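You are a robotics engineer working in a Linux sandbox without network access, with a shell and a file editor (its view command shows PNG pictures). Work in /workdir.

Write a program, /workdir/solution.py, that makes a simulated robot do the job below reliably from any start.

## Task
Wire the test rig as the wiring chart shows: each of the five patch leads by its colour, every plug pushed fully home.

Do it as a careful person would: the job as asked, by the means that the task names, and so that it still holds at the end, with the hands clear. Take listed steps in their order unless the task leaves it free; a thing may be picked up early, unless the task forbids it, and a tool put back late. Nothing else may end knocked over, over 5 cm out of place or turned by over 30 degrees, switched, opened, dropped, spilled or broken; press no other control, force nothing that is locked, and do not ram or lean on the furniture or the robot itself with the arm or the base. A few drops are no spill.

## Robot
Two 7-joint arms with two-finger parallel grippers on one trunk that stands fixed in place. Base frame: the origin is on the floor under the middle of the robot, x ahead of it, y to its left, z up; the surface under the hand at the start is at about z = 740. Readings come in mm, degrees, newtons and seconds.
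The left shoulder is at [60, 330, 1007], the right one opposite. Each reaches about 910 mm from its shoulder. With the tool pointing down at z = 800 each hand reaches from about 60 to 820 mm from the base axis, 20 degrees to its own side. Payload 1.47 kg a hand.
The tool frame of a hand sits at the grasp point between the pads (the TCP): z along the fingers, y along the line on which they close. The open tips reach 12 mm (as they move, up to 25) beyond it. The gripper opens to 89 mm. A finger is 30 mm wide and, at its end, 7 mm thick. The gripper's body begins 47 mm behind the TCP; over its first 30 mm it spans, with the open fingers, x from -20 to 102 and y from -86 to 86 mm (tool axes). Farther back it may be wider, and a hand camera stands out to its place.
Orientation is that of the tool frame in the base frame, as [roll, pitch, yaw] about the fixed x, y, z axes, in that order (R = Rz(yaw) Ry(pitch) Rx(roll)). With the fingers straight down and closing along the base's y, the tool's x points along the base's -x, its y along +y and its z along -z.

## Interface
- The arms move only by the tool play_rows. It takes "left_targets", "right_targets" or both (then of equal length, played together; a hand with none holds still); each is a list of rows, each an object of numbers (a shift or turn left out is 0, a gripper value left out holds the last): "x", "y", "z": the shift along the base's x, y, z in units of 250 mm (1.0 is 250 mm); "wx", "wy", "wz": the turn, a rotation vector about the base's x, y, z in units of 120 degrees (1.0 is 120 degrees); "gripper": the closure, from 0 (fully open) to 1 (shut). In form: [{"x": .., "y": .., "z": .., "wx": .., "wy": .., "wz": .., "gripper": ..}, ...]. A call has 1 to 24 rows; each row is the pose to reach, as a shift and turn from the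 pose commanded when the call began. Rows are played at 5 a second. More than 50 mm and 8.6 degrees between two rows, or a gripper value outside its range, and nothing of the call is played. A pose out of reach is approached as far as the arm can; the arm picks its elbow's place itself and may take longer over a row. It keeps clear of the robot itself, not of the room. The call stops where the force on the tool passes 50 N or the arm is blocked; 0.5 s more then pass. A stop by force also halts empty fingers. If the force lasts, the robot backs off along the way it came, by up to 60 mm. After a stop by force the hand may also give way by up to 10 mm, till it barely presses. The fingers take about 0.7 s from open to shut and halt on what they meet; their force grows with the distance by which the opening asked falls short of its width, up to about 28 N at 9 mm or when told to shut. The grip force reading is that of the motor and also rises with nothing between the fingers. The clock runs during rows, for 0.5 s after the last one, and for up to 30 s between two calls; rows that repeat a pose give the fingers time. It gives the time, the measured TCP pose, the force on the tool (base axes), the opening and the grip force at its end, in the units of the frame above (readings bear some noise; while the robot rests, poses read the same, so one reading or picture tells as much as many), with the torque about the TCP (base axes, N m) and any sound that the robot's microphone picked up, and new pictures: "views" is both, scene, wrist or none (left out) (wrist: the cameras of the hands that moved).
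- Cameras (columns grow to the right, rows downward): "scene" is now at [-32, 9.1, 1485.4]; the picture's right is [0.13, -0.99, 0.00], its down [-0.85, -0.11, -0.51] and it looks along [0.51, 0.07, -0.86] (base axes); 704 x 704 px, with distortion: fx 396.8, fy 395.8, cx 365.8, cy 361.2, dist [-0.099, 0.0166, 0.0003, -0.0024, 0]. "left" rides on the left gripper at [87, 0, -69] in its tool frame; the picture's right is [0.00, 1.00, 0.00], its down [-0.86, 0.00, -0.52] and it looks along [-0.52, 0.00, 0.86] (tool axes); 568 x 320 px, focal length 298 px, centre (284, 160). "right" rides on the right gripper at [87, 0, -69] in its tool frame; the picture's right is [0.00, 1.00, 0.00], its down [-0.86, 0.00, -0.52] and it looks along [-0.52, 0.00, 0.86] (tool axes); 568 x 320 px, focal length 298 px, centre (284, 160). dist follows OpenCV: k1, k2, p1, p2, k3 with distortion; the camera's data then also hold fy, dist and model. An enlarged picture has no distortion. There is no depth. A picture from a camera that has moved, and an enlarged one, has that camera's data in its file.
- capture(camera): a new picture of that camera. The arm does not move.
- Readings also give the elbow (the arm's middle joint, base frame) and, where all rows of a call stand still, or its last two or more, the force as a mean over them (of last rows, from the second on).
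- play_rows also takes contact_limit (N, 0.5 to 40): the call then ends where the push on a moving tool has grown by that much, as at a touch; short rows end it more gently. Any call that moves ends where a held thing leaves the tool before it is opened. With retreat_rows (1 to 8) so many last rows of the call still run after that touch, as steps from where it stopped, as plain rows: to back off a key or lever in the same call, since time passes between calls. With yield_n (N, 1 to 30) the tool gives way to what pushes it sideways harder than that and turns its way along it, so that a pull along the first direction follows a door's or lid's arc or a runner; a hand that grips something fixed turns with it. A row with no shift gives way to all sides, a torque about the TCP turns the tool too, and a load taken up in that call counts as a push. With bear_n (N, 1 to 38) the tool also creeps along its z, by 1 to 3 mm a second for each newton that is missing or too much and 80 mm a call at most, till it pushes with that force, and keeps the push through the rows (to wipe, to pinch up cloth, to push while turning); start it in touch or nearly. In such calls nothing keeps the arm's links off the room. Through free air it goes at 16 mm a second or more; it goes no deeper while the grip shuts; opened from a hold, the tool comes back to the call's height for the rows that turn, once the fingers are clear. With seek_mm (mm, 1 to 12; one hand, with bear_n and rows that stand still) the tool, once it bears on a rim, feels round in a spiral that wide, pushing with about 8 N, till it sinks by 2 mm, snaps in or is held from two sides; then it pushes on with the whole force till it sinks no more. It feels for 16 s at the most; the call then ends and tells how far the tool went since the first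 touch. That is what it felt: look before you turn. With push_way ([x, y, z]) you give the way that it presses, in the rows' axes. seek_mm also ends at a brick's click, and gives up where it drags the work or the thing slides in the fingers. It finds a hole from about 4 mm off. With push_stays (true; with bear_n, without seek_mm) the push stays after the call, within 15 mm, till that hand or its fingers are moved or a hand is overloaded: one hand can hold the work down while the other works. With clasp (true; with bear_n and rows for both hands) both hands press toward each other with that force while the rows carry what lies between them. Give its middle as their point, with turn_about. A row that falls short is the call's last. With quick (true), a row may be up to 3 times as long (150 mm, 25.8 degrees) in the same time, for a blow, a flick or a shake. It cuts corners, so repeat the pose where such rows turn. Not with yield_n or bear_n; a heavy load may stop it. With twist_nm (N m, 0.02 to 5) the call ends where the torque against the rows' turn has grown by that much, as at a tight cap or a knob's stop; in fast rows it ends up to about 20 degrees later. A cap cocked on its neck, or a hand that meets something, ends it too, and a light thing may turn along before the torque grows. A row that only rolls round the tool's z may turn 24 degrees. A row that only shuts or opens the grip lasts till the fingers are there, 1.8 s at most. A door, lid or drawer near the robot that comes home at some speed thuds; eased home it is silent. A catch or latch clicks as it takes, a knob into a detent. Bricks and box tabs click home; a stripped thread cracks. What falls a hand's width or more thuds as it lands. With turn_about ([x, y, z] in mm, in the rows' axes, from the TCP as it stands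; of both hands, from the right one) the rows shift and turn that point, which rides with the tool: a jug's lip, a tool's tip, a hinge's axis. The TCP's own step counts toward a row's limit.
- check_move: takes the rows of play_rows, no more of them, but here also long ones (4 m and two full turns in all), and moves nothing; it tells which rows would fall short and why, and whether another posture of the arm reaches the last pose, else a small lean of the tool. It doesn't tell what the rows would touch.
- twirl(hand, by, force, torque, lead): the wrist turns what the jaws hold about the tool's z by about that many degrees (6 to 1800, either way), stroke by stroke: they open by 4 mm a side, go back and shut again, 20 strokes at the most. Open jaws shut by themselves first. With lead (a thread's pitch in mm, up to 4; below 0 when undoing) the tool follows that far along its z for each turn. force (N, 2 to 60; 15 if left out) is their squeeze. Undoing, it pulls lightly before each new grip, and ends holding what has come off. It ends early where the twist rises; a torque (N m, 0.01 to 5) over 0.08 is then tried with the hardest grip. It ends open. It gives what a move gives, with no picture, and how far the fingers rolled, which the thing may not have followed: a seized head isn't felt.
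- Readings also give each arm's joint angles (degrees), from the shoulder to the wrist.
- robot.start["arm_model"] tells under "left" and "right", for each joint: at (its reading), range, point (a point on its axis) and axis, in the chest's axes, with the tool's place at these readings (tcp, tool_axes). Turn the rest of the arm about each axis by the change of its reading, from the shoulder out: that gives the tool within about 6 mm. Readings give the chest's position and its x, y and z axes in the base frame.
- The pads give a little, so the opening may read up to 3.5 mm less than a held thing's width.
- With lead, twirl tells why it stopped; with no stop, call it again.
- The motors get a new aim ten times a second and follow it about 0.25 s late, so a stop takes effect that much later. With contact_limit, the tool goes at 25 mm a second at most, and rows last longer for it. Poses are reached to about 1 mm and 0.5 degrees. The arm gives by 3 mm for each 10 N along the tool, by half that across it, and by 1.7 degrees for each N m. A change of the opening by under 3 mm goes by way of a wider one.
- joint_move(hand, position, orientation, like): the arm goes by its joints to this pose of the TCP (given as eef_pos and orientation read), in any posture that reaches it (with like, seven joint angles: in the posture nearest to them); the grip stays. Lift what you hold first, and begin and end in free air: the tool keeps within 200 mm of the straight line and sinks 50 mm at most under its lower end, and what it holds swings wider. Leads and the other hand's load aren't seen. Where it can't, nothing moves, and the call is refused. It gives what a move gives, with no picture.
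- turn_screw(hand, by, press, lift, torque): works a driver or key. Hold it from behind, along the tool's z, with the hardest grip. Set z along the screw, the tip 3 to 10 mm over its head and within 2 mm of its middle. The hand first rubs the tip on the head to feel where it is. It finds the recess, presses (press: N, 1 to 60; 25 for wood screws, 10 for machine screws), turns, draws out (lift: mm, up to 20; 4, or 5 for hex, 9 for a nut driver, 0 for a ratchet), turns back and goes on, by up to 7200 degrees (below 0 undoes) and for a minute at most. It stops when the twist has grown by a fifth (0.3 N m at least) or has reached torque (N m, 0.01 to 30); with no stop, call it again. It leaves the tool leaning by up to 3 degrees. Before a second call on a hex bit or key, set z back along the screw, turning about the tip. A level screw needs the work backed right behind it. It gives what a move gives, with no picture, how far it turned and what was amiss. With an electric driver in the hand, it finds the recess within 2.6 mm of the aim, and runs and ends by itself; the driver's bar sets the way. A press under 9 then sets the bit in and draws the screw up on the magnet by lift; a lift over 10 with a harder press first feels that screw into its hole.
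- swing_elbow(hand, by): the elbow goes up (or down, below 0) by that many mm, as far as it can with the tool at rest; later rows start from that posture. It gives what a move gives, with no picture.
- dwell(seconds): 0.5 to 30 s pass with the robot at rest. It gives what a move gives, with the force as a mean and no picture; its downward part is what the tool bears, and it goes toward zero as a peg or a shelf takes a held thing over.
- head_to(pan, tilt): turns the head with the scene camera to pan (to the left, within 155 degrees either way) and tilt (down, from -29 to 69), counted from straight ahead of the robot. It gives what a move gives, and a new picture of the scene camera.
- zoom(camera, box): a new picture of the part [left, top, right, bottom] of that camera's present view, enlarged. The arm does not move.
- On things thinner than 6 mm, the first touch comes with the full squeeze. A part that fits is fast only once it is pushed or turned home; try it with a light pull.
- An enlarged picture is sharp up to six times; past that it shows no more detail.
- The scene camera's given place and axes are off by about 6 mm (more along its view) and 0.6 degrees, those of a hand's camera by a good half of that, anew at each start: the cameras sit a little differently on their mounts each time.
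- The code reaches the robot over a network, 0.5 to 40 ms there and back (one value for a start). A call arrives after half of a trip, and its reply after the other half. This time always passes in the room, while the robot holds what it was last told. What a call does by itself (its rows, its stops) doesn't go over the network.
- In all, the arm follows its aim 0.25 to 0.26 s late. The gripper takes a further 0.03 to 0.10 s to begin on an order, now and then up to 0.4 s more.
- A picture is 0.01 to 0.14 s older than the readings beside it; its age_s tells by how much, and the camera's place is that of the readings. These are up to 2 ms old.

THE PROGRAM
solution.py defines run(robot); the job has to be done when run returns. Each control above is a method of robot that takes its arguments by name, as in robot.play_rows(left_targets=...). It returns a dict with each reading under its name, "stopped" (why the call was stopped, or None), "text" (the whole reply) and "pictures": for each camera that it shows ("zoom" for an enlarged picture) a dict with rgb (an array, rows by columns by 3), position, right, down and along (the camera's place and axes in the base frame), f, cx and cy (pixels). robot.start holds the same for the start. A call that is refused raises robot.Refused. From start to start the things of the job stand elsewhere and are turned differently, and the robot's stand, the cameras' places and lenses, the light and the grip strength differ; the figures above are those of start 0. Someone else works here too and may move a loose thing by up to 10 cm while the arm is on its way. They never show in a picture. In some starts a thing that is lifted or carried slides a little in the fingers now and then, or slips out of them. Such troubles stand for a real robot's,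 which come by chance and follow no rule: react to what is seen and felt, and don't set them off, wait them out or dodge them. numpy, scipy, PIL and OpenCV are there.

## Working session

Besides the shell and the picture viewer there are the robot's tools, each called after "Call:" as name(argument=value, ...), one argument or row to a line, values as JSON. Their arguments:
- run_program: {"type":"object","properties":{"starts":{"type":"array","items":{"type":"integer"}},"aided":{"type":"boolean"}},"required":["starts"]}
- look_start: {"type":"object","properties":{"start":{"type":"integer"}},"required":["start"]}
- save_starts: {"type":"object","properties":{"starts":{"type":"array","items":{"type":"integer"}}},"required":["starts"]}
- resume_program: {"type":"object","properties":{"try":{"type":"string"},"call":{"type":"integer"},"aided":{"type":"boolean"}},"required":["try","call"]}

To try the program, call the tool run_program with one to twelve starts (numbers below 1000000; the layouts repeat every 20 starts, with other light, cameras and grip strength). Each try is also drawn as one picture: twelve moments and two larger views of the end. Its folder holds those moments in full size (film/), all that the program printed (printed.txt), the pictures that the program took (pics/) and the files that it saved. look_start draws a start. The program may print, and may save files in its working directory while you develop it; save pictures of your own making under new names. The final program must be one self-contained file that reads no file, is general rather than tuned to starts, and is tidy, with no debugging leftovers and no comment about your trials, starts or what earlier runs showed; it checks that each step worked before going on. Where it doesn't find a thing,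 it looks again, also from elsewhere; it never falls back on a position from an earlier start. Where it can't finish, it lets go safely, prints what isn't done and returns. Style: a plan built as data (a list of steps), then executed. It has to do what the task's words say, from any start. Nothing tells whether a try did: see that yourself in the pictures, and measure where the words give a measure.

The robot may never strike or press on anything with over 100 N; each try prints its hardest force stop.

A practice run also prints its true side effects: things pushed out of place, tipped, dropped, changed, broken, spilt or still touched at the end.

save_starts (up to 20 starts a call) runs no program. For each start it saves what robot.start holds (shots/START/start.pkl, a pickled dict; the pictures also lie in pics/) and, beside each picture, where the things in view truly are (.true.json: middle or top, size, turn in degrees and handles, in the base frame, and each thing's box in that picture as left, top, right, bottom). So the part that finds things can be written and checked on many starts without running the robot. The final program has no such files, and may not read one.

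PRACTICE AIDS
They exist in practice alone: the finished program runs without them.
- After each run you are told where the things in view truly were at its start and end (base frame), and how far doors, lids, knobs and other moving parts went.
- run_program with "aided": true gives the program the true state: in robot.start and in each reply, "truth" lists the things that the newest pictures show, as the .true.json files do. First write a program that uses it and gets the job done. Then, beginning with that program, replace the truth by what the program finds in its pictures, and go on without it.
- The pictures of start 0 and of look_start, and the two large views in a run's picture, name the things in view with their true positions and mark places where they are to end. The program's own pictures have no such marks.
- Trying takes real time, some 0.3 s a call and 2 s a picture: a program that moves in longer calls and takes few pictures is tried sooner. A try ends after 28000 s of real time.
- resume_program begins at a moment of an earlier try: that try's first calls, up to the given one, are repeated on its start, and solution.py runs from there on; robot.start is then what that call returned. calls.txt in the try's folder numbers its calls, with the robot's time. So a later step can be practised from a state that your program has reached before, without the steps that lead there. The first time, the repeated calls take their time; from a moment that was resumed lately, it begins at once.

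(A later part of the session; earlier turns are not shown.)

View /workdir/start0/pics/000_scene.png

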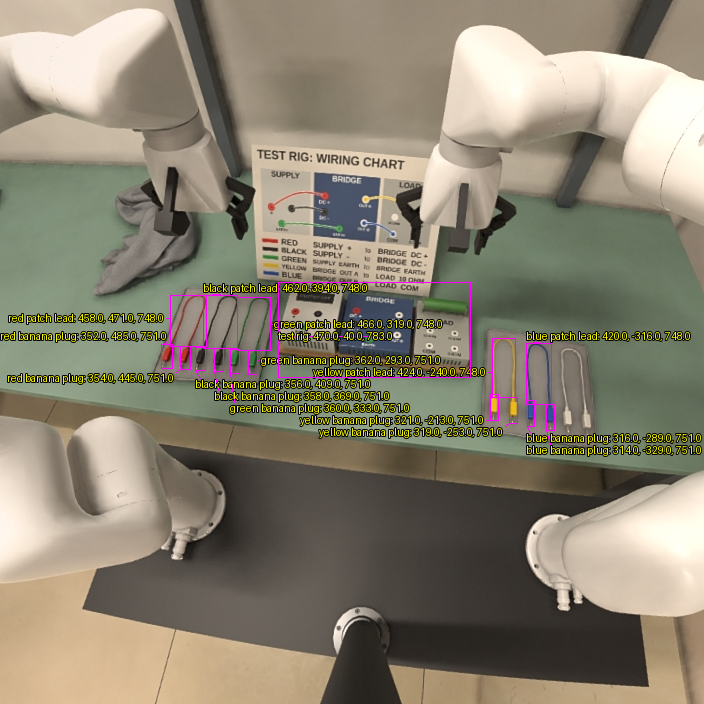

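```bash
cd /workdir; cat dev/e1.py; ls runs/008_start0 runs/008_start0/film shots | head -80; cat runs/008_start0/printed.txt | cut -c1-260 | head -120
```

```text
def experiment(robot):
    job = Job(robot); b = job.body
    carry_out(job, PREPARATION[:-1]); job.look_round()
    colour, socket = 'red', 'SUPPLY +'
    hand, plugs = job.find_plugs(colour)
    job.take(*job.choose_grasp([hand], plugs, (60,), 24), colour, 24)
    job.lay_other_end(hand, colour, socket)
    point = job.socket(socket)
    yaw, poses = job.way_in(hand, socket)
    b.move(hand, *poses, step=20)
    job.sight_grip(hand, colour, socket)
    for off in ((0,0),(1,0),(-1,0),(0,1),(0,-1),(2,0),(-2,0),(0,2),(0,-2),(3,0),(-3,0),(0,3),(0,-3)):
        p = point + [*off, 0]
        b.move(hand, job.upright(hand, p, yaw, PIN + 3), step=10)
        tip = pin_tip(job.grips[hand])
        b.settle(hand, tip, p + 3 * UP, 0.4); t0 = outward(b.frame(hand), tip) - point
        b.move(hand, shifted(b.pose(hand), -10 * UP), step=1.5, touch=3)
        print('OFF', off, t0.round(1), (outward(b.frame(hand), tip) - point).round(1), b.force(hand), _true(colour, point))
        b.move(hand, shifted(b.pose(hand), 12 * UP), step=5)
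    b.move(hand, job.upright(hand, point, yaw, HOVER))
    job.insert(hand, colour, socket, lambda g: [])
    b.move(hand, at_height(b.pose(hand), TRAVEL_Z))
    b.unwind(hand, np.array([300, 350, 1060, 0, 0, 0]))
    job.connect(colour, 'BRIDGE DC +')
    job.look_round()
runs/008_start0:
calls.txt
film
film.png
fits0.png
log.pkl
pics
printed.txt
solution.py

runs/008_start0/film:
00_0s.png
01_15s.png
02_28s.png
03_46s.png
04_62s.png
05_73s.png
06_89s.png
07_100s.png
08_119s.png
09_140s.png
10_158s.png
11_176s.png

shots:
0
1
10
11
12
13
14
15
16
17
18
19
2
3
4
5
6
7
8
9
    1.4 l n4 [331.8, 449.5, 1062.7, -0.1, -0.1, -0.2] F [-0.4, 0.2, -0.9] w 88.9 0.1 q [46, -57, -41, 130, -34, 98, -165] el 1199 
    4.7 r n10 [329.4, -448.4, 1060.9, -0.0, 0.0, 0.0] F [-0.3, -0.8, -0.3] w 88.8 0.1 q [36, -51, -38, 132, -28, 93, -171] el 1221 
4.7 call 2 == find_rig () cpu 2
  rig [465.5  44.3 740.6] 0.29 {'scene': [0.0, 3.66, 7.0, -0.45, 0.31, -0.2], 'right': [0.0, 0.0, 0.0, 0.0, 0.0, 0.0], 'left': [0.0, 0.0, 0.0, 0.0, 0.0, 0.0]} [('scene', 12)] {'scene': [174.0, 165.0, 146.0], 'right': [150.0, 150.0, 150.0], 'left': [150.0, 150.
8.1 call 6 == read_chart () cpu 3
  chart [594. 144. 741.] -0.7 {'SUPPLY +': 'red', 'BRIDGE DC +': 'red', 'SUPPLY EARTH': 'green', 'BRIDGE EARTH': 'green', 'BRIDGE OUT A': 'yellow', 'LOAD 10 OHM': 'yellow', 'BRIDGE OUT B': 'blue', 'LOAD COM': 'blue', 'SUPPLY -': 'black', 'BRIDGE DC -': 'black'
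8.1 call 8 == calibrate ('left',) cpu 4
    12.1 l n12 [454.5, 176.3, 965.0, 70.3, 0.2, 24.8] F [0.9, 0.6, 0.4] w 88.9 0.1 q [59, -9, -48, 126, 20, 65, -107] el 1302 
    15.0 l n11 [439.8, 111.6, 952.4, -0.5, -0.3, 12.4] F [0.9, 0.0, 0.6] w 88.9 0.1 q [65, 4, -39, 114, 8, 74, -158] el 1294 
    16.8 l n5 [384.4, 53.5, 887.7, 0.5, -0.1, -25.2] F [0.5, 0.3, 0.5] w 88.9 0.1 q [69, -11, -24, 147, -45, 32, -98] el 1303 
    20.5 l n15 [404.0, 413.4, 909.7, -0.4, -50.3, -0.2] F [-0.6, 1.5, -0.1] w 88.9 0.1 q [65, -93, -82, 128, -39, 86, -165] el 999 
  rig [470.   40.5 739.9] -0.02 {'scene': [1.13, 1.74, 10.01, -0.37, 0.51, 0.06], 'right': [0.0, 0.0, 0.0, 0.0, 0.0, 0.0], 'left': [-0.91, 2.77, -4.49, 0.02, 0.0, 0.2]} [('scene', 12), ('left', 5), ('left', 8), ('left', 6), ('left', 10)] {'scene': [174.0, 165.
20.5 call 16 == calibrate ('right',) cpu 5
    24.0 r n12 [461.2, -88.6, 968.1, -69.9, 0.1, 25.1] F [-0.2, 0.4, -0.4] w 88.8 0.0 q [52, -1, -32, 120, 28, 63, -103] el 1301 
    27.7 r n11 [444.5, -30.2, 949.9, 0.1, -0.3, 11.8] F [-0.9, -0.3, 1.0] w 88.8 0.1 q [54, 13, -21, 104, 11, 75, -151] el 1280 
    29.6 r n5 [388.9, 30.0, 884.8, -0.1, 0.0, -24.7] F [-0.8, -0.9, -0.5] w 88.8 0.0 q [67, 2, -14, 134, -36, 34, -99] el 1297 
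    33.5 r n15 [409.7, -326.5, 909.1, 0.1, 50.4, -0.3] F [0.2, -0.5, 0.0] w 88.8 0.1 q [67, -82, -84, 140, -33, 68, -164] el 1049 
  rig [470.3  39.8 740.3] -0.05 {'scene': [1.43, 1.48, 9.88, -0.36, 0.54, 0.08], 'right': [-1.45, -1.14, -1.06, 0.23, 0.19, -0.02], 'left': [-1.72, 3.24, -4.63, 0.04, 0.03, 0.21]} [('scene', 12), ('left', 5), ('left', 8), ('left', 6), ('left', 10), ('right', 6
33.5 call 24 == look_round () cpu 6
    38.8 l n10 [297.8, 524.9, 989.3, 0.0, 0.0, 9.8] F [-0.4, 0.7, 0.7] w 88.9 0.1 q [54, -71, -55, 131, -49, 111, -164] el 1131 
    40.0 l n3 [300.0, 393.7, 989.0, -0.1, 0.4, 9.9] F [-0.4, 0.6, -0.7] w 88.9 0.1 q [60, -66, -47, 140, -38, 104, -147] el 1156 
  stereo #14 red [355.0, 445.0, 752.0] true [([352.0, 485.0, 751.0], -87.0, 90), ([354.0, 445.0, 751.0], -87.0, 90)]
     found c[353.8, 485.7, 749.4] psi 3 tilt 89.7 roll -7 [0.56, 0.81]
     found c[356.0, 445.4, 749.2] psi 2 tilt 89.0 roll -4 [0.53, 0.71]
    46.0 l n12 [415.6, 487.7, 793.6, 3.1, -0.3, 60.0] F [-0.1, 0.1, 0.2] w 24.5 0.0 q [122, -73, -115, 81, -48, 126, -158] el 1072 
    47.3 l n3 [382.6, 488.8, 773.1, 2.7, 0.3, 59.4] F [3.0, -0.4, 5.8] w 24.5 0.4 q [116, -73, -114, 91, -49, 122, -156] el 1075 
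    48.0 l n1 [379.3, 487.5, 773.0, 2.7, 0.4, 59.4] F [1.7, 0.2, 6.8] w 24.5 0.3 q [116, -73, -114, 92, -49, 122, -155] el 1072 
    48.7 l n1 [379.2, 487.4, 772.8, 2.6, 0.5, 59.4] F [3.0, 1.8, 6.8] w 24.5 0.6 q [116, -73, -114, 92, -49, 122, -155] el 1072 
    49.8 l n4 [378.6, 487.0, 773.2, 2.7, 0.4, 59.7] F [-0.7, 0.2, 6.3] w 24.5 0.0 q [116, -73, -114, 92, -49, 122, -155] el 1072 stopped in row 3 (left hand): touch
    51.1 l n2 [379.7, 486.3, 772.7, 2.7, 0.4, 60.0] F [-0.9, 1.4, 6.2] w 13.1 27.8 q [116, -73, -114, 92, -49, 122, -155] el 1072 
  take left pose [374.0, 487.0, 767.0, 3.0, -0.0, 60.0] refit c[352.1, 485.4, 749.9] psi 3 tilt 89.8 roll -1 [0.87] true [([347.0, 485.0, 751.0], -88.0, 90)] nominal [-6.7  0.  23.9] held [-7.4  0.  32.8] w 13.1
    56.5 l n24 [303.7, 294.5, 1057.3, -0.2, -0.3, -0.5] F [-1.2, -0.6, -0.2] w 13.1 27.6 q [67, -62, -32, 138, -29, 98, -134] el 1183 
    59.2 l n11 [254.8, 121.9, 1061.6, -0.1, 0.0, -0.0] F [-0.0, -0.2, -0.1] w 13.1 27.8 q [79, -42, -22, 134, -14, 86, -117] el 1255 
    61.9 l n11 [254.9, 122.5, 940.0, -0.1, 0.0, -0.0] F [0.6, 0.0, -0.2] w 13.1 26.9 q [77, -41, -27, 153, -19, 66, -116] el 1261 
    64.9 l n12 [435.8, 211.8, 889.0, 0.0, 0.1, -29.8] F [-0.7, -0.2, -0.5] w 13.1 28.1 q [53, -25, -39, 158, -66, 24, -109] el 1287 
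  grip #17 c[456.2, 211.5, 857.5] psi 3 tilt 2.8 roll 3 [0.81 0.67] true [([456.0, 212.0, 856.0], -90.0, 3)] held [-3.6 -0.3 34.9] slant 57.4 anchors [[0.3, 0.1, 0.0], [0.3, -0.0, -0.0]]
    66.7 l n2 [436.4, 211.3, 876.1, 0.5, 0.3, -32.5] F [-0.8, 0.0, -0.6] w 13.1 28.5 q [50, -21, -37, 159, -76, 19, -98] el 1297 
    67.5 l n1 [437.3, 211.5, 876.6, 0.5, 0.3, -32.4] F [0.0, 0.7, 0.4] w 13.1 27.7 q [50, -21, -37, 159, -76, 20, -99] el 1297 
    68.2 l n1 [436.1, 212.5, 876.7, 0.5, 0.3, -32.4] F [0.1, 0.2, -0.6] w 13.1 28.0 q [50, -21, -37, 159, -76, 20, -99] el 1294 
    68.9 l n1 [437.3, 212.5, 877.7, 0.5, 0.3, -32.4] F [0.2, 0.0, -0.4] w 13.1 27.6 q [50, -21, -37, 159, -75, 20, -100] el 1294 
    69.6 l n1 [436.1, 211.1, 877.6, 0.5, 0.3, -32.5] F [0.6, -0.3, -0.4] w 13.1 27.5 q [50, -21, -37, 159, -75, 20, -99] el 1294 
    70.3 l n1 [437.3, 211.1, 876.6, 0.5, 0.3, -32.4] F [0.3, 1.3, -0.1] w 13.1 28.2 q [50, -20, -37, 159, -76, 19, -99] el 1295 
    72.3 l n7 [436.6, 211.1, 869.7, 0.5, 0.3, -32.4] F [-1.1, -1.0, -0.3] w 13.1 27.6 q [50, -19, -37, 158, -78, 18, -96] el 1298 stopped in row 7 (left hand): touch
OFF (0, 0) [ 0.5 -0.6  2.8] [-0.2 -0.6 -4.1] [-1.1 -1.  -0.3] [([458.0, 212.0, 838.0], -90.0, 1)]
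    73.4 l n3 [436.9, 210.6, 881.6, 0.5, 0.3, -32.5] F [0.9, -0.1, 0.1] w 13.1 27.9 q [50, -22, -36, 159, -74, 20, -101] el 1292 
    74.1 l n1 [437.6, 211.2, 876.7, 0.5, 0.3, -32.4] F [-0.8, -0.8, -0.5] w 13.1 28.0 q [50, -20, -37, 159, -75, 19, -99] el 1293 
    74.9 l n1 [437.7, 212.6, 876.9, 1.0, -0.2, -32.5] F [-0.2, 0.3, -0.2] w 13.1 27.6 q [49, -20, -37, 159, -76, 19, -98] el 1293 
    75.6 l n1 [437.8, 212.3, 876.8, 1.0, -0.1, -32.5] F [0.2, -0.1, -0.2] w 13.1 27.4 q [50, -20, -37, 159, -76, 19, -98] el 1293 
    77.7 l n7 [438.0, 212.1, 870.4, 1.0, -0.2, -32.6] F [1.0, -0.7, -1.1] w 12.9 28.3 q [49, -19, -37, 158, -78, 17, -96] el 1298 stopped in row 7 (left hand): touch
OFF (1, 0) [1.1 0.3 3. ] [ 1.4  0.  -3.3] [ 1.  -0.7 -1.1] [([459.0, 212.0, 839.0], -89.0, 3)]
    78.8 l n3 [438.2, 212.3, 881.4, 1.0, -0.2, -32.5] F [0.3, 0.1, -0.8] w 12.9 28.1 q [50, -22, -36, 159, -74, 20, -100] el 1297 
    79.5 l n1 [435.4, 211.8, 876.9, 0.4, 0.4, -33.0] F [0.1, 0.3, 0.5] w 12.9 27.9 q [49, -21, -36, 159, -77, 19, -98] el 1296 
    80.7 l n7 [435.3, 211.7, 874.4, 0.5, 0.4, -33.0] F [-0.4, 0.7, 0.7] w 12.9 27.6 q [49, -20, -36, 159, -78, 19, -97] el 1299 stopped in row 4 (left hand): touch
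OFF (-1, 0) [-0.8  0.1  3.3] [-0.9  0.   0.8] [-0.4  0.7  0.7] [([457.0, 212.0, 843.0], -90.0, 2)]
    81.8 l n3 [435.1, 211.9, 885.8, 0.4, 0.4, -32.9] F [0.6, 0.2, -0.8] w 12.9 27.9 q [49, -23, -36, 159, -74, 21, -101] el 1292 
    82.6 l n1 [436.8, 213.4, 877.2, 0.5, 0.4, -32.5] F [-0.3, 0.1, 0.0] w 12.9 28.3 q [49, -21, -36, 159, -75, 19, -100] el 1295 
    83.3 l n1 [436.8, 212.3, 877.3, 0.5, 0.4, -32.4] F [0.2, -0.4, -1.5] w 12.9 28.0 q [49, -21, -36, 159, -75, 19, -100] el 1295 
    84.0 l n1 [436.7, 212.5, 877.3, 0.5, 0.4, -32.4] F [-0.4, -0.1, -0.7] w 12.9 27.9 q [49, -21, -36, 159, -75, 19, -100] el 1295 
    85.8 l n7 [437.2, 212.5, 871.4, 0.4, 0.1, -32.7] F [-0.3, -1.0, -0.7] w 12.9 27.8 q [48, -19, -36, 159, -78, 17, -97] el 1296 stopped in row 6 (left hand): touch
OFF (0, 1) [-0.1  0.8  3.5] [ 0.7  0.5 -2.3] [-0.3 -1.  -0.7] [([459.0, 212.0, 840.0], -90.0, 2)]
    86.9 l n3 [436.0, 211.7, 884.3, 0.3, 0.2, -32.7] F [-0.7, -1.2, -0.8] w 12.9 28.2 q [49, -22, -36, 159, -74, 20, -101] el 1296 
    87.6 l n1 [437.5, 211.0, 876.6, 0.8, 0.1, -32.2] F [0.8, 0.2, -0.4] w 12.9 27.5 q [49, -20, -36, 159, -74, 19, -100] el 1299 
    88.3 l n1 [437.5, 210.9, 876.7, 0.8, 0.1, -32.2] F [0.0, 0.7, 0.1] w 12.9 27.7 q [49, -20, -36, 159, -74, 19, -100] el 1299 
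    89.1 l n1 [437.5, 210.9, 876.7, 0.8, 0.1, -32.2] F [-0.3, -0.6, -0.3] w 12.9 28.1 q [49, -20, -36, 159, -74, 19, -100] el 1299 
    89.8 l n1 [436.4, 212.2, 876.8, 0.8, 0.1, -32.2] F [0.4, 0.0, 0.0] w 12.9 28.0 q [49, -21, -36, 159, -74, 19, -100] el 1297 
    90.5 l n1 [436.5, 210.8, 876.8, 0.8, 0.1, -32.2] F [-0.6, 0.5, 0.2] w 12.9 28.1 q [49, -20, -36, 159, -74, 19, -100] el 1298 
    91.2 l n1 [437.6, 210.0, 876.5, 0.8, 0.2, -32.2] F [0.1, 0.6, -0.3] w 12.9 28.1 q [49, -20, -36, 159, -74, 19, -100] el 1296 
    92.8 l n7 [437.6, 211.0, 873.4, 0.8, 0.2, -32.2] F [-0.1, 0.4, 0.0] w 12.9 27.6 q [49, -19, -36, 158, -75, 18, -98] el 1295 stopped in row 5 (left hand): touch
OFF (0, -1) [ 0.6 -1.8  2.6] [ 0.6 -0.8 -0.5] [-0.1  0.4  0. ] [([459.0, 211.0, 842.0], -90.0, 2)]
    93.9 l n3 [436.5, 211.1, 885.6, 0.8, 0.1, -32.2] F [-0.3, -0.4, 0.5] w 12.9 27.6 q [49, -23, -35, 159, -72, 21, -102] el 1292 
    94.6 l n1 [439.4, 212.1, 876.2, 0.8, 0.2, -32.7] F [0.1, 0.5, 0.3] w 12.9 28.1 q [48, -20, -35, 158, -76, 18, -98] el 1296 
    95.3 l n1 [438.5, 211.8, 876.1, 0.8, 0.2, -32.7] F [-0.8, -0.5, 0.0] w 12.9 28.2 q [48, -20, -35, 159, -76, 18, -98] el 1299 
    97.0 l n7 [438.5, 211.4, 873.3, 0.8, 0.2, -32.7] F [-0.6, 0.9, -0.5] w 12.9 27.8 q [48, -19, -35, 158, -77, 18, -97] el 1298 stopped in row 5 (left hand): touch
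OFF (2, 0) [2.  0.  2.4] [ 2.  -0.4 -0.4] [-0.6  0.9 -0.5] [([460.0, 212.0, 842.0], -90.0, 2)]
    98.1 l n3 [438.4, 211.3, 885.6, 0.8, 0.2, -32.7] F [-0.5, 0.0, 0.6] w 12.9 27.9 q [48, -22, -35, 159, -73, 20, -102] el 1294 
    98.8 l n1 [435.1, 211.6, 876.4, 0.3, 0.8, -32.6] F [0.4, 0.7, 0.6] w 12.9 27.7 q [48, -20, -35, 159, -76, 19, -99] el 1297 
    99.5 l n1 [435.1, 211.6, 876.5, 0.2, 0.7, -32.6] F [0.2, -0.6, -1.5] w 12.9 27.2 q [48, -20, -35, 159, -76, 19, -99] el 1297 
    100.2 l n1 [435.1, 211.6, 876.5, 0.2, 0.7, -32.6] F [-0.8, -0.2, 0.5] w 12.9 27.5 q [48, -20, -35, 159, -76, 19, -99] el 1297 
    101.0 l n1 [435.1, 211.6, 876.5, 0.2, 0.7, -32.6] F [-0.5, -0.2, -0.3] w 12.9 27.6 q [48, -20, -35, 159, -76, 19, -99] el 1297 
    101.7 l n1 [433.9, 211.4, 876.4, 0.2, 0.7, -32.6] F [0.3, 0.0, -0.5] w 12.9 28.2 q [48, -21, -34, 159, -76, 19, -99] el 1296 
    102.4 l n1 [434.9, 211.5, 877.4, 0.2, 0.7, -32.6] F [0.8, -0.7, -0.9] w 12.9 28.3 q [48, -21, -35, 159, -75, 19, -99] el 1296 
    103.8 l n7 [434.7, 211.4, 875.1, 0.2, 0.7, -32.6] F [0.0, -0.4, 1.1] w 12.9 27.5 q [48, -20, -34, 159, -76, 19, -98] el 1299 stopped in row 4 (left hand): touch
OFF (-2, 0) [-1.7  0.   3.7] [-1.9 -0.1  1.4] [ 0.  -0.4  1.1] [([456.0, 212.0, 843.0], -90.0, 4)]
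    105.0 l n3 [434.0, 211.3, 887.5, 0.2, 0.7, -32.6] F [-0.2, 0.9, 0.5] w 12.9 27.4 q [48, -24, -34, 160, -72, 22, -103] el 1293 
    106.0 l n2 [436.3, 213.2, 876.8, 0.7, 0.2, -32.7] F [-0.3, -0.6, 0.0] w 12.9 27.9 q [47, -20, -35, 159, -76, 18, -99] el 1295 
    106.7 l n1 [437.3, 214.3, 875.9, 0.7, 0.2, -32.6] F [0.6, -0.2, -0.6] w 12.9 27.5 q [47, -20, -35, 159, -76, 18, -99] el 1298 
    107.4 l n1 [436.3, 213.1, 877.1, 0.7, 0.2, -32.7] F [-0.2, -0.2, 0.9] w 12.9 28.0 q [47, -20, -34, 159, -75, 18, -99] el 1299 
    108.1 l n1 [436.2, 214.1, 876.0, 0.7, 0.2, -32.6] F [0.1, -0.3, -0.2] w 12.9 28.0 q [47, -20, -35, 159, -76, 18, -99] el 1297 
    108.8 l n1 [437.2, 214.1, 876.9, 0.7, 0.2, -32.7] F [-0.1, 0.3, -0.2] w 12.9 28.0 q [47, -20, -35, 159, -76, 18, -99] el 1297 
    109.5 l n1 [436.1, 214.0, 877.2, 0.7, 0.2, -32.7] F [-0.6, 0.1, -0.7] w 12.9 27.3 q [47, -21, -35, 159, -76, 18, -99] el 1296 
    110.8 l n7 [436.1, 214.0, 874.8, 0.7, 0.2, -32.7] F [-0.6, -0.4, 0.6] w 12.9 28.1 q [47, -20, -34, 159, -76, 18, -98] el 1297 stopped in row 4 (left hand): touch
OFF (0, 2) [-0.4  2.2  3.5] [-0.4  2.2  1.1] [-0.6 -0.4  0.6] [([457.0, 214.0, 843.0], -89.0, 4)]
    112.0 l n3 [435.9, 214.0, 886.9, 0.8, 0.3, -32.6] F [-0.4, -0.6, 0.5] w 12.9 27.9 q [48, -23, -34, 160, -72, 21, -103] el 1295 
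    112.9 l n2 [436.4, 210.4, 877.1, 0.7, 0.2, -32.7] F [-0.6, 0.0, 0.0] w 12.9 27.9 q [47, -20, -34, 159, -75, 18, -99] el 1296 
    113.6 l n1 [436.1, 210.4, 877.0, 0.7, 0.2, -32.7] F [0.0, -0.2, -0.7] w 12.9 27.9 q [47, -20, -34, 159, -75, 18, -99] el 1296 
    114.3 l n1 [437.1, 208.7, 875.7, 0.7, 0.2, -32.7] F [0.0, -1.4, -0.7] w 12.9 27.9 q [47, -20, -34, 159, -75, 18, -98] el 1296 
    115.1 l n1 [437.2, 210.1, 876.7, 0.8, 0.2, -32.7] F [-0.8, 0.0, -0.7] w 12.9 27.5 q [47, -20, -34, 159, -75, 18, -98] el 1295 
    115.8 l n1 [436.0, 209.1, 876.7, 0.7, 0.2, -32.7] F [0.1, -0.7, -0.8] w 12.9 27.8 q [47, -20, -34, 159, -75, 18, -98] el 1299 
    116.5 l n1 [435.9, 210.0, 876.6, 0.7, 0.2, -32.7] F [-0.4, -0.3, -0.8] w 12.9 28.2 q [47, -20, -34, 159, -75, 18, -98] el 1299 
    117.8 l n7 [437.0, 209.9, 875.2, 0.7, 0.2, -32.7] F [0.7, -1.2, 0.9] w 12.9 27.7 q [47, -19, -34, 159, -76, 18, -98] el 1298 stopped in row 4 (left hand): touch
OFF (0, -2) [-0.6 -1.8  2.9] [ 0.5 -1.9  1.5] [ 0.7 -1.2  0.9] [([458.0, 210.0, 843.0], -89.0, 5)]
    119.0 l n3 [436.8, 210.1, 886.8, 0.7, 0.2, -32.7] F [0.4, 0.5, 0.0] w 12.9 27.3 q [48, -22, -34, 159, -72, 20, -102] el 1294 
    119.9 l n2 [439.0, 211.3, 876.6, 0.6, 0.2, -32.1] F [0.5, -0.5, 0.2] w 12.9 27.7 q [47, -20, -34, 158, -73, 18, -100] el 1296 
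    120.6 l n1 [440.3, 212.3, 876.5, 0.6, 0.2, -32.1] F [0.2, 0.1, -0.4] w 12.9 27.9 q [47, -19, -34, 158, -73, 18, -101] el 1299 
    121.3 l n1 [440.4, 211.5, 877.2, 0.6, 0.2, -32.1] F [0.0, 0.2, -0.3] w 12.9 28.0 q [47, -19, -34, 158, -73, 18, -101] el 1298 
    122.0 l n1 [440.3, 211.6, 877.1, 0.6, 0.2, -32.1] F [-0.9, 0.4, -0.5] w 12.9 28.0 q [47, -19, -34, 158, -73, 18, -101] el 1298 
    124.0 l n7 [439.8, 211.7, 870.5, 0.7, 0.2, -32.2] F [1.3, -1.4, -0.3] w 12.9 27.9 q [46, -18, -34, 158, -76, 16, -98] el 1299 stopped in row 7 (left hand): touch
OFF (3, 0) [ 3.2 -0.3  3.2] [ 2.8 -0.1 -3.4] [ 1.3 -1.4 -0.3] [([460.0, 212.0, 838.0], -89.0, 5)]
    125.1 l n3 [440.0, 213.0, 883.2, 0.7, 0.2, -32.1] F [0.3, 0.9, -0.9] w 12.9 28.2 q [47, -21, -34, 159, -71, 19, -103] el 1296 
    125.8 l n1 [433.2, 212.4, 876.4, 0.7, 0.3, -32.6] F [0.1, 0.8, -0.2] w 12.9 28.5 q [46, -21, -33, 160, -75, 18, -99] el 1297 
    126.6 l n1 [433.4, 211.2, 876.5, 0.7, 0.3, -32.6] F [0.7, -0.3, -0.8] w 12.9 27.8 q [46, -20, -33, 160, -75, 18, -99] el 1297 
    127.3 l n1 [434.5, 211.2, 876.6, 0.7, 0.3, -32.6] F [1.2, 0.0, -0.6] w 12.9 28.3 q [46, -20, -33, 159, -75, 18, -99] el 1298 
    128.0 l n1 [433.4, 212.3, 876.3, 0.7, 0.3, -32.6] F [0.1, 1.0, -0.2] w 12.9 27.6 q [46, -21, -33, 160, -75, 18, -99] el 1296 
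    128.7 l n1 [433.6, 211.2, 876.3, 0.7, 0.3, -32.6] F [-0.3, 0.6, 0.2] w 12.9 28.3 q [46, -20, -33, 160, -75, 18, -99] el 1295 
    129.4 l n1 [433.5, 211.2, 877.3, 0.7, 0.3, -32.6] F [-1.3, 0.1, 0.1] w 12.9 27.7 q [46, -21, -33, 160, -75, 19, -99] el 1303 
    130.7 l n7 [433.3, 210.7, 875.1, 0.7, 0.3, -32.6] F [-0.7, -0.2, 1.3] w 12.9 27.7 q [46, -20, -33, 159, -76, 18, -98] el 1296 stopped in row 4 (left hand): touch
OFF (-3, 0) [-3.1 -0.6  3.6] [-3.3 -1.1  1.4] [-0.7 -0.2  1.3] [([454.0, 211.0, 843.0], -89.0, 4)]
    131.8 l n3 [433.1, 211.6, 886.7, 0.7, 0.3, -32.6] F [0.2, 0.0, 0.0] w 12.9 27.6 q [47, -23, -33, 160, -71, 21, -103] el 1292 
    132.7 l n2 [436.2, 214.5, 876.5, 0.2, 0.2, -32.7] F [-0.1, 0.6, 0.1] w 12.9 27.9 q [46, -20, -34, 159, -75, 17, -100] el 1297 
    133.5 l n1 [436.0, 216.0, 876.4, 0.2, 0.2, -32.6] F [0.2, 0.7, -0.4] w 12.9 28.2 q [45, -20, -34, 159, -75, 17, -100] el 1296 
```

```bash
cd /workdir; cat runs/008_start0/printed.txt | cut -c1-330 | tail -42
```

```text
    153.1 l n1 [435.5, 210.6, 875.2, 1.1, 1.0, -37.3] F [0.2, 0.2, -0.1] w 12.9 28.0 q [41, -19, -27, 159, -89, 17, -84] el 1301 
    153.8 l n1 [435.5, 211.7, 875.2, 1.2, 1.0, -37.3] F [-0.4, -0.3, -0.6] w 12.9 27.9 q [41, -19, -27, 159, -89, 17, -84] el 1300 
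    155.8 l n7 [434.9, 210.6, 868.1, 1.2, 1.0, -37.3] F [0.0, 0.3, -1.3] w 12.9 27.9 q [41, -17, -27, 159, -92, 16, -80] el 1303 stopped in row 7 (left hand): touch
    157.9 l n8 [436.9, 210.5, 855.4, 1.3, 0.9, -38.4] F [-3.7, 1.3, 12.3] w 12.9 28.2 q [41, -13, -28, 157, -102, 16, -69] el 1304 heard: snap
    158.6 l n1 [436.9, 210.5, 855.4, 1.3, 0.9, -38.4] F [-5.4, 2.8, 17.9] w 12.9 27.4 q [41, -13, -28, 157, -102, 16, -69] el 1304 
    160.6 l n2 [436.2, 210.9, 855.3, 1.3, 0.9, -38.4] F [-0.0, -0.1, 0.0] w 24.0 0.1 q [41, -14, -27, 158, -102, 16, -69] el 1303 
    162.1 l n5 [397.3, 210.5, 894.2, 0.9, 0.9, -37.5] F [0.0, -0.4, 0.6] w 24.0 0.0 q [40, -33, -23, 167, -78, 24, -94] el 1276 
    163.4 l n3 [395.4, 209.4, 991.2, 0.8, 0.8, -37.5] F [-0.9, 0.5, 0.0] w 24.0 0.0 q [48, -50, -20, 162, -53, 44, -116] el 1234 
    165.1 l n0 [299.8, 349.9, 1060.2, 0.1, -0.1, -0.3] F [0.1, 0.1, 0.4] w 24.0 0.1 q [42, -57, -26, 139, -22, 94, -156] el 1210 
165.1 call 147 == connect ('red', 'BRIDGE DC +') cpu 14
    166.4 l n4 [273.9, 200.9, 990.8, -0.2, 0.5, 10.4] F [0.0, 0.3, -0.1] w 24.0 0.1 q [52, -40, -20, 144, -6, 83, -141] el 1264 
    167.6 l n3 [277.3, 73.3, 990.2, -0.2, -0.1, 9.9] F [0.3, 0.4, 0.9] w 24.0 0.1 q [60, -22, -13, 133, 3, 75, -133] el 1298 
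  stereo #21 red [330.0, 122.0, 760.0] true [([458.0, 212.0, 827.0], -89.0, 1), ([328.0, 125.0, 760.0], -66.0, 47)]
     found c[329.6, 124.4, 758.7] psi 5 tilt 44.2 roll 1 [0.79, 0.85]
    171.1 l n6 [343.1, 124.4, 833.6, 5.2, -0.3, 14.2] F [0.1, -0.3, 0.9] w 30.0 0.0 q [54, -2, -23, 142, 10, 52, -150] el 1302 
    172.3 l n3 [333.7, 125.8, 792.8, 4.5, 0.3, 14.3] F [0.8, 0.8, -0.6] w 30.0 0.1 q [54, 3, -22, 145, 14, 45, -154] el 1296 
    173.1 l n1 [333.0, 124.6, 793.6, 4.6, 0.2, 14.2] F [0.4, -0.2, 0.4] w 30.0 0.0 q [54, 3, -22, 145, 14, 45, -153] el 1296 
    174.4 l n4 [330.7, 124.8, 786.0, 4.5, 0.3, 14.2] F [1.5, 0.2, 0.3] w 30.0 0.0 q [54, 4, -21, 145, 14, 44, -154] el 1294 
    175.9 l n2 [330.7, 124.6, 785.9, 4.5, -0.1, 14.2] F [0.1, 0.2, 0.1] w 17.8 28.4 q [54, 4, -21, 145, 15, 43, -154] el 1296 
  take left pose [331.0, 125.0, 786.0, 5.0, -0.0, 14.0] refit c[329.3, 124.3, 759.2] psi 6 tilt 45.2 roll 8 [0.75] true [([328.0, 124.0, 760.0], -66.0, 47)] nominal [-6.7  0.  23.9] held False w 17.8
  after BRIDGE DC + [492.4  87.8 795.3] [([458.0, 212.0, 827.0], -89.0, 1), ([328.0, 124.0, 760.0], -66.0, 47)]
Traceback (most recent call last):
  File "solution.py", line 1101, in run
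    try: (globals().get('experiment') or _run0)(robot)
         ~~~~~~~~~~~~~~~~~~~~~~~~~~~~~~~~~~~~~~^^^^^^^
  File "solution.py", line 1132, in experiment
    job.connect(colour, 'BRIDGE DC +')
    ~~~~~~~~~~~^^^^^^^^^^^^^^^^^^^^^^^
  File "solution.py", line 1078, in f
    try: r = f0(self, *a, **k)
             ~~^^^^^^^^^^^^^^^
  File "solution.py", line 967, in connect
    self.take(*choice, colour, opening)
    ~~~~~~~~~^^^^^^^^^^^^^^^^^^^^^^^^^^
  File "solution.py", line 1078, in f
    try: r = f0(self, *a, **k)
             ~~^^^^^^^^^^^^^^^
  File "solution.py", line 872, in take
    raise Trouble(f"the fingers did not close on the sides of the {colour} plug")
<run_path>.Trouble: the fingers did not close on the sides of the red plug

calls 157 pictures 24 cpu 16
```

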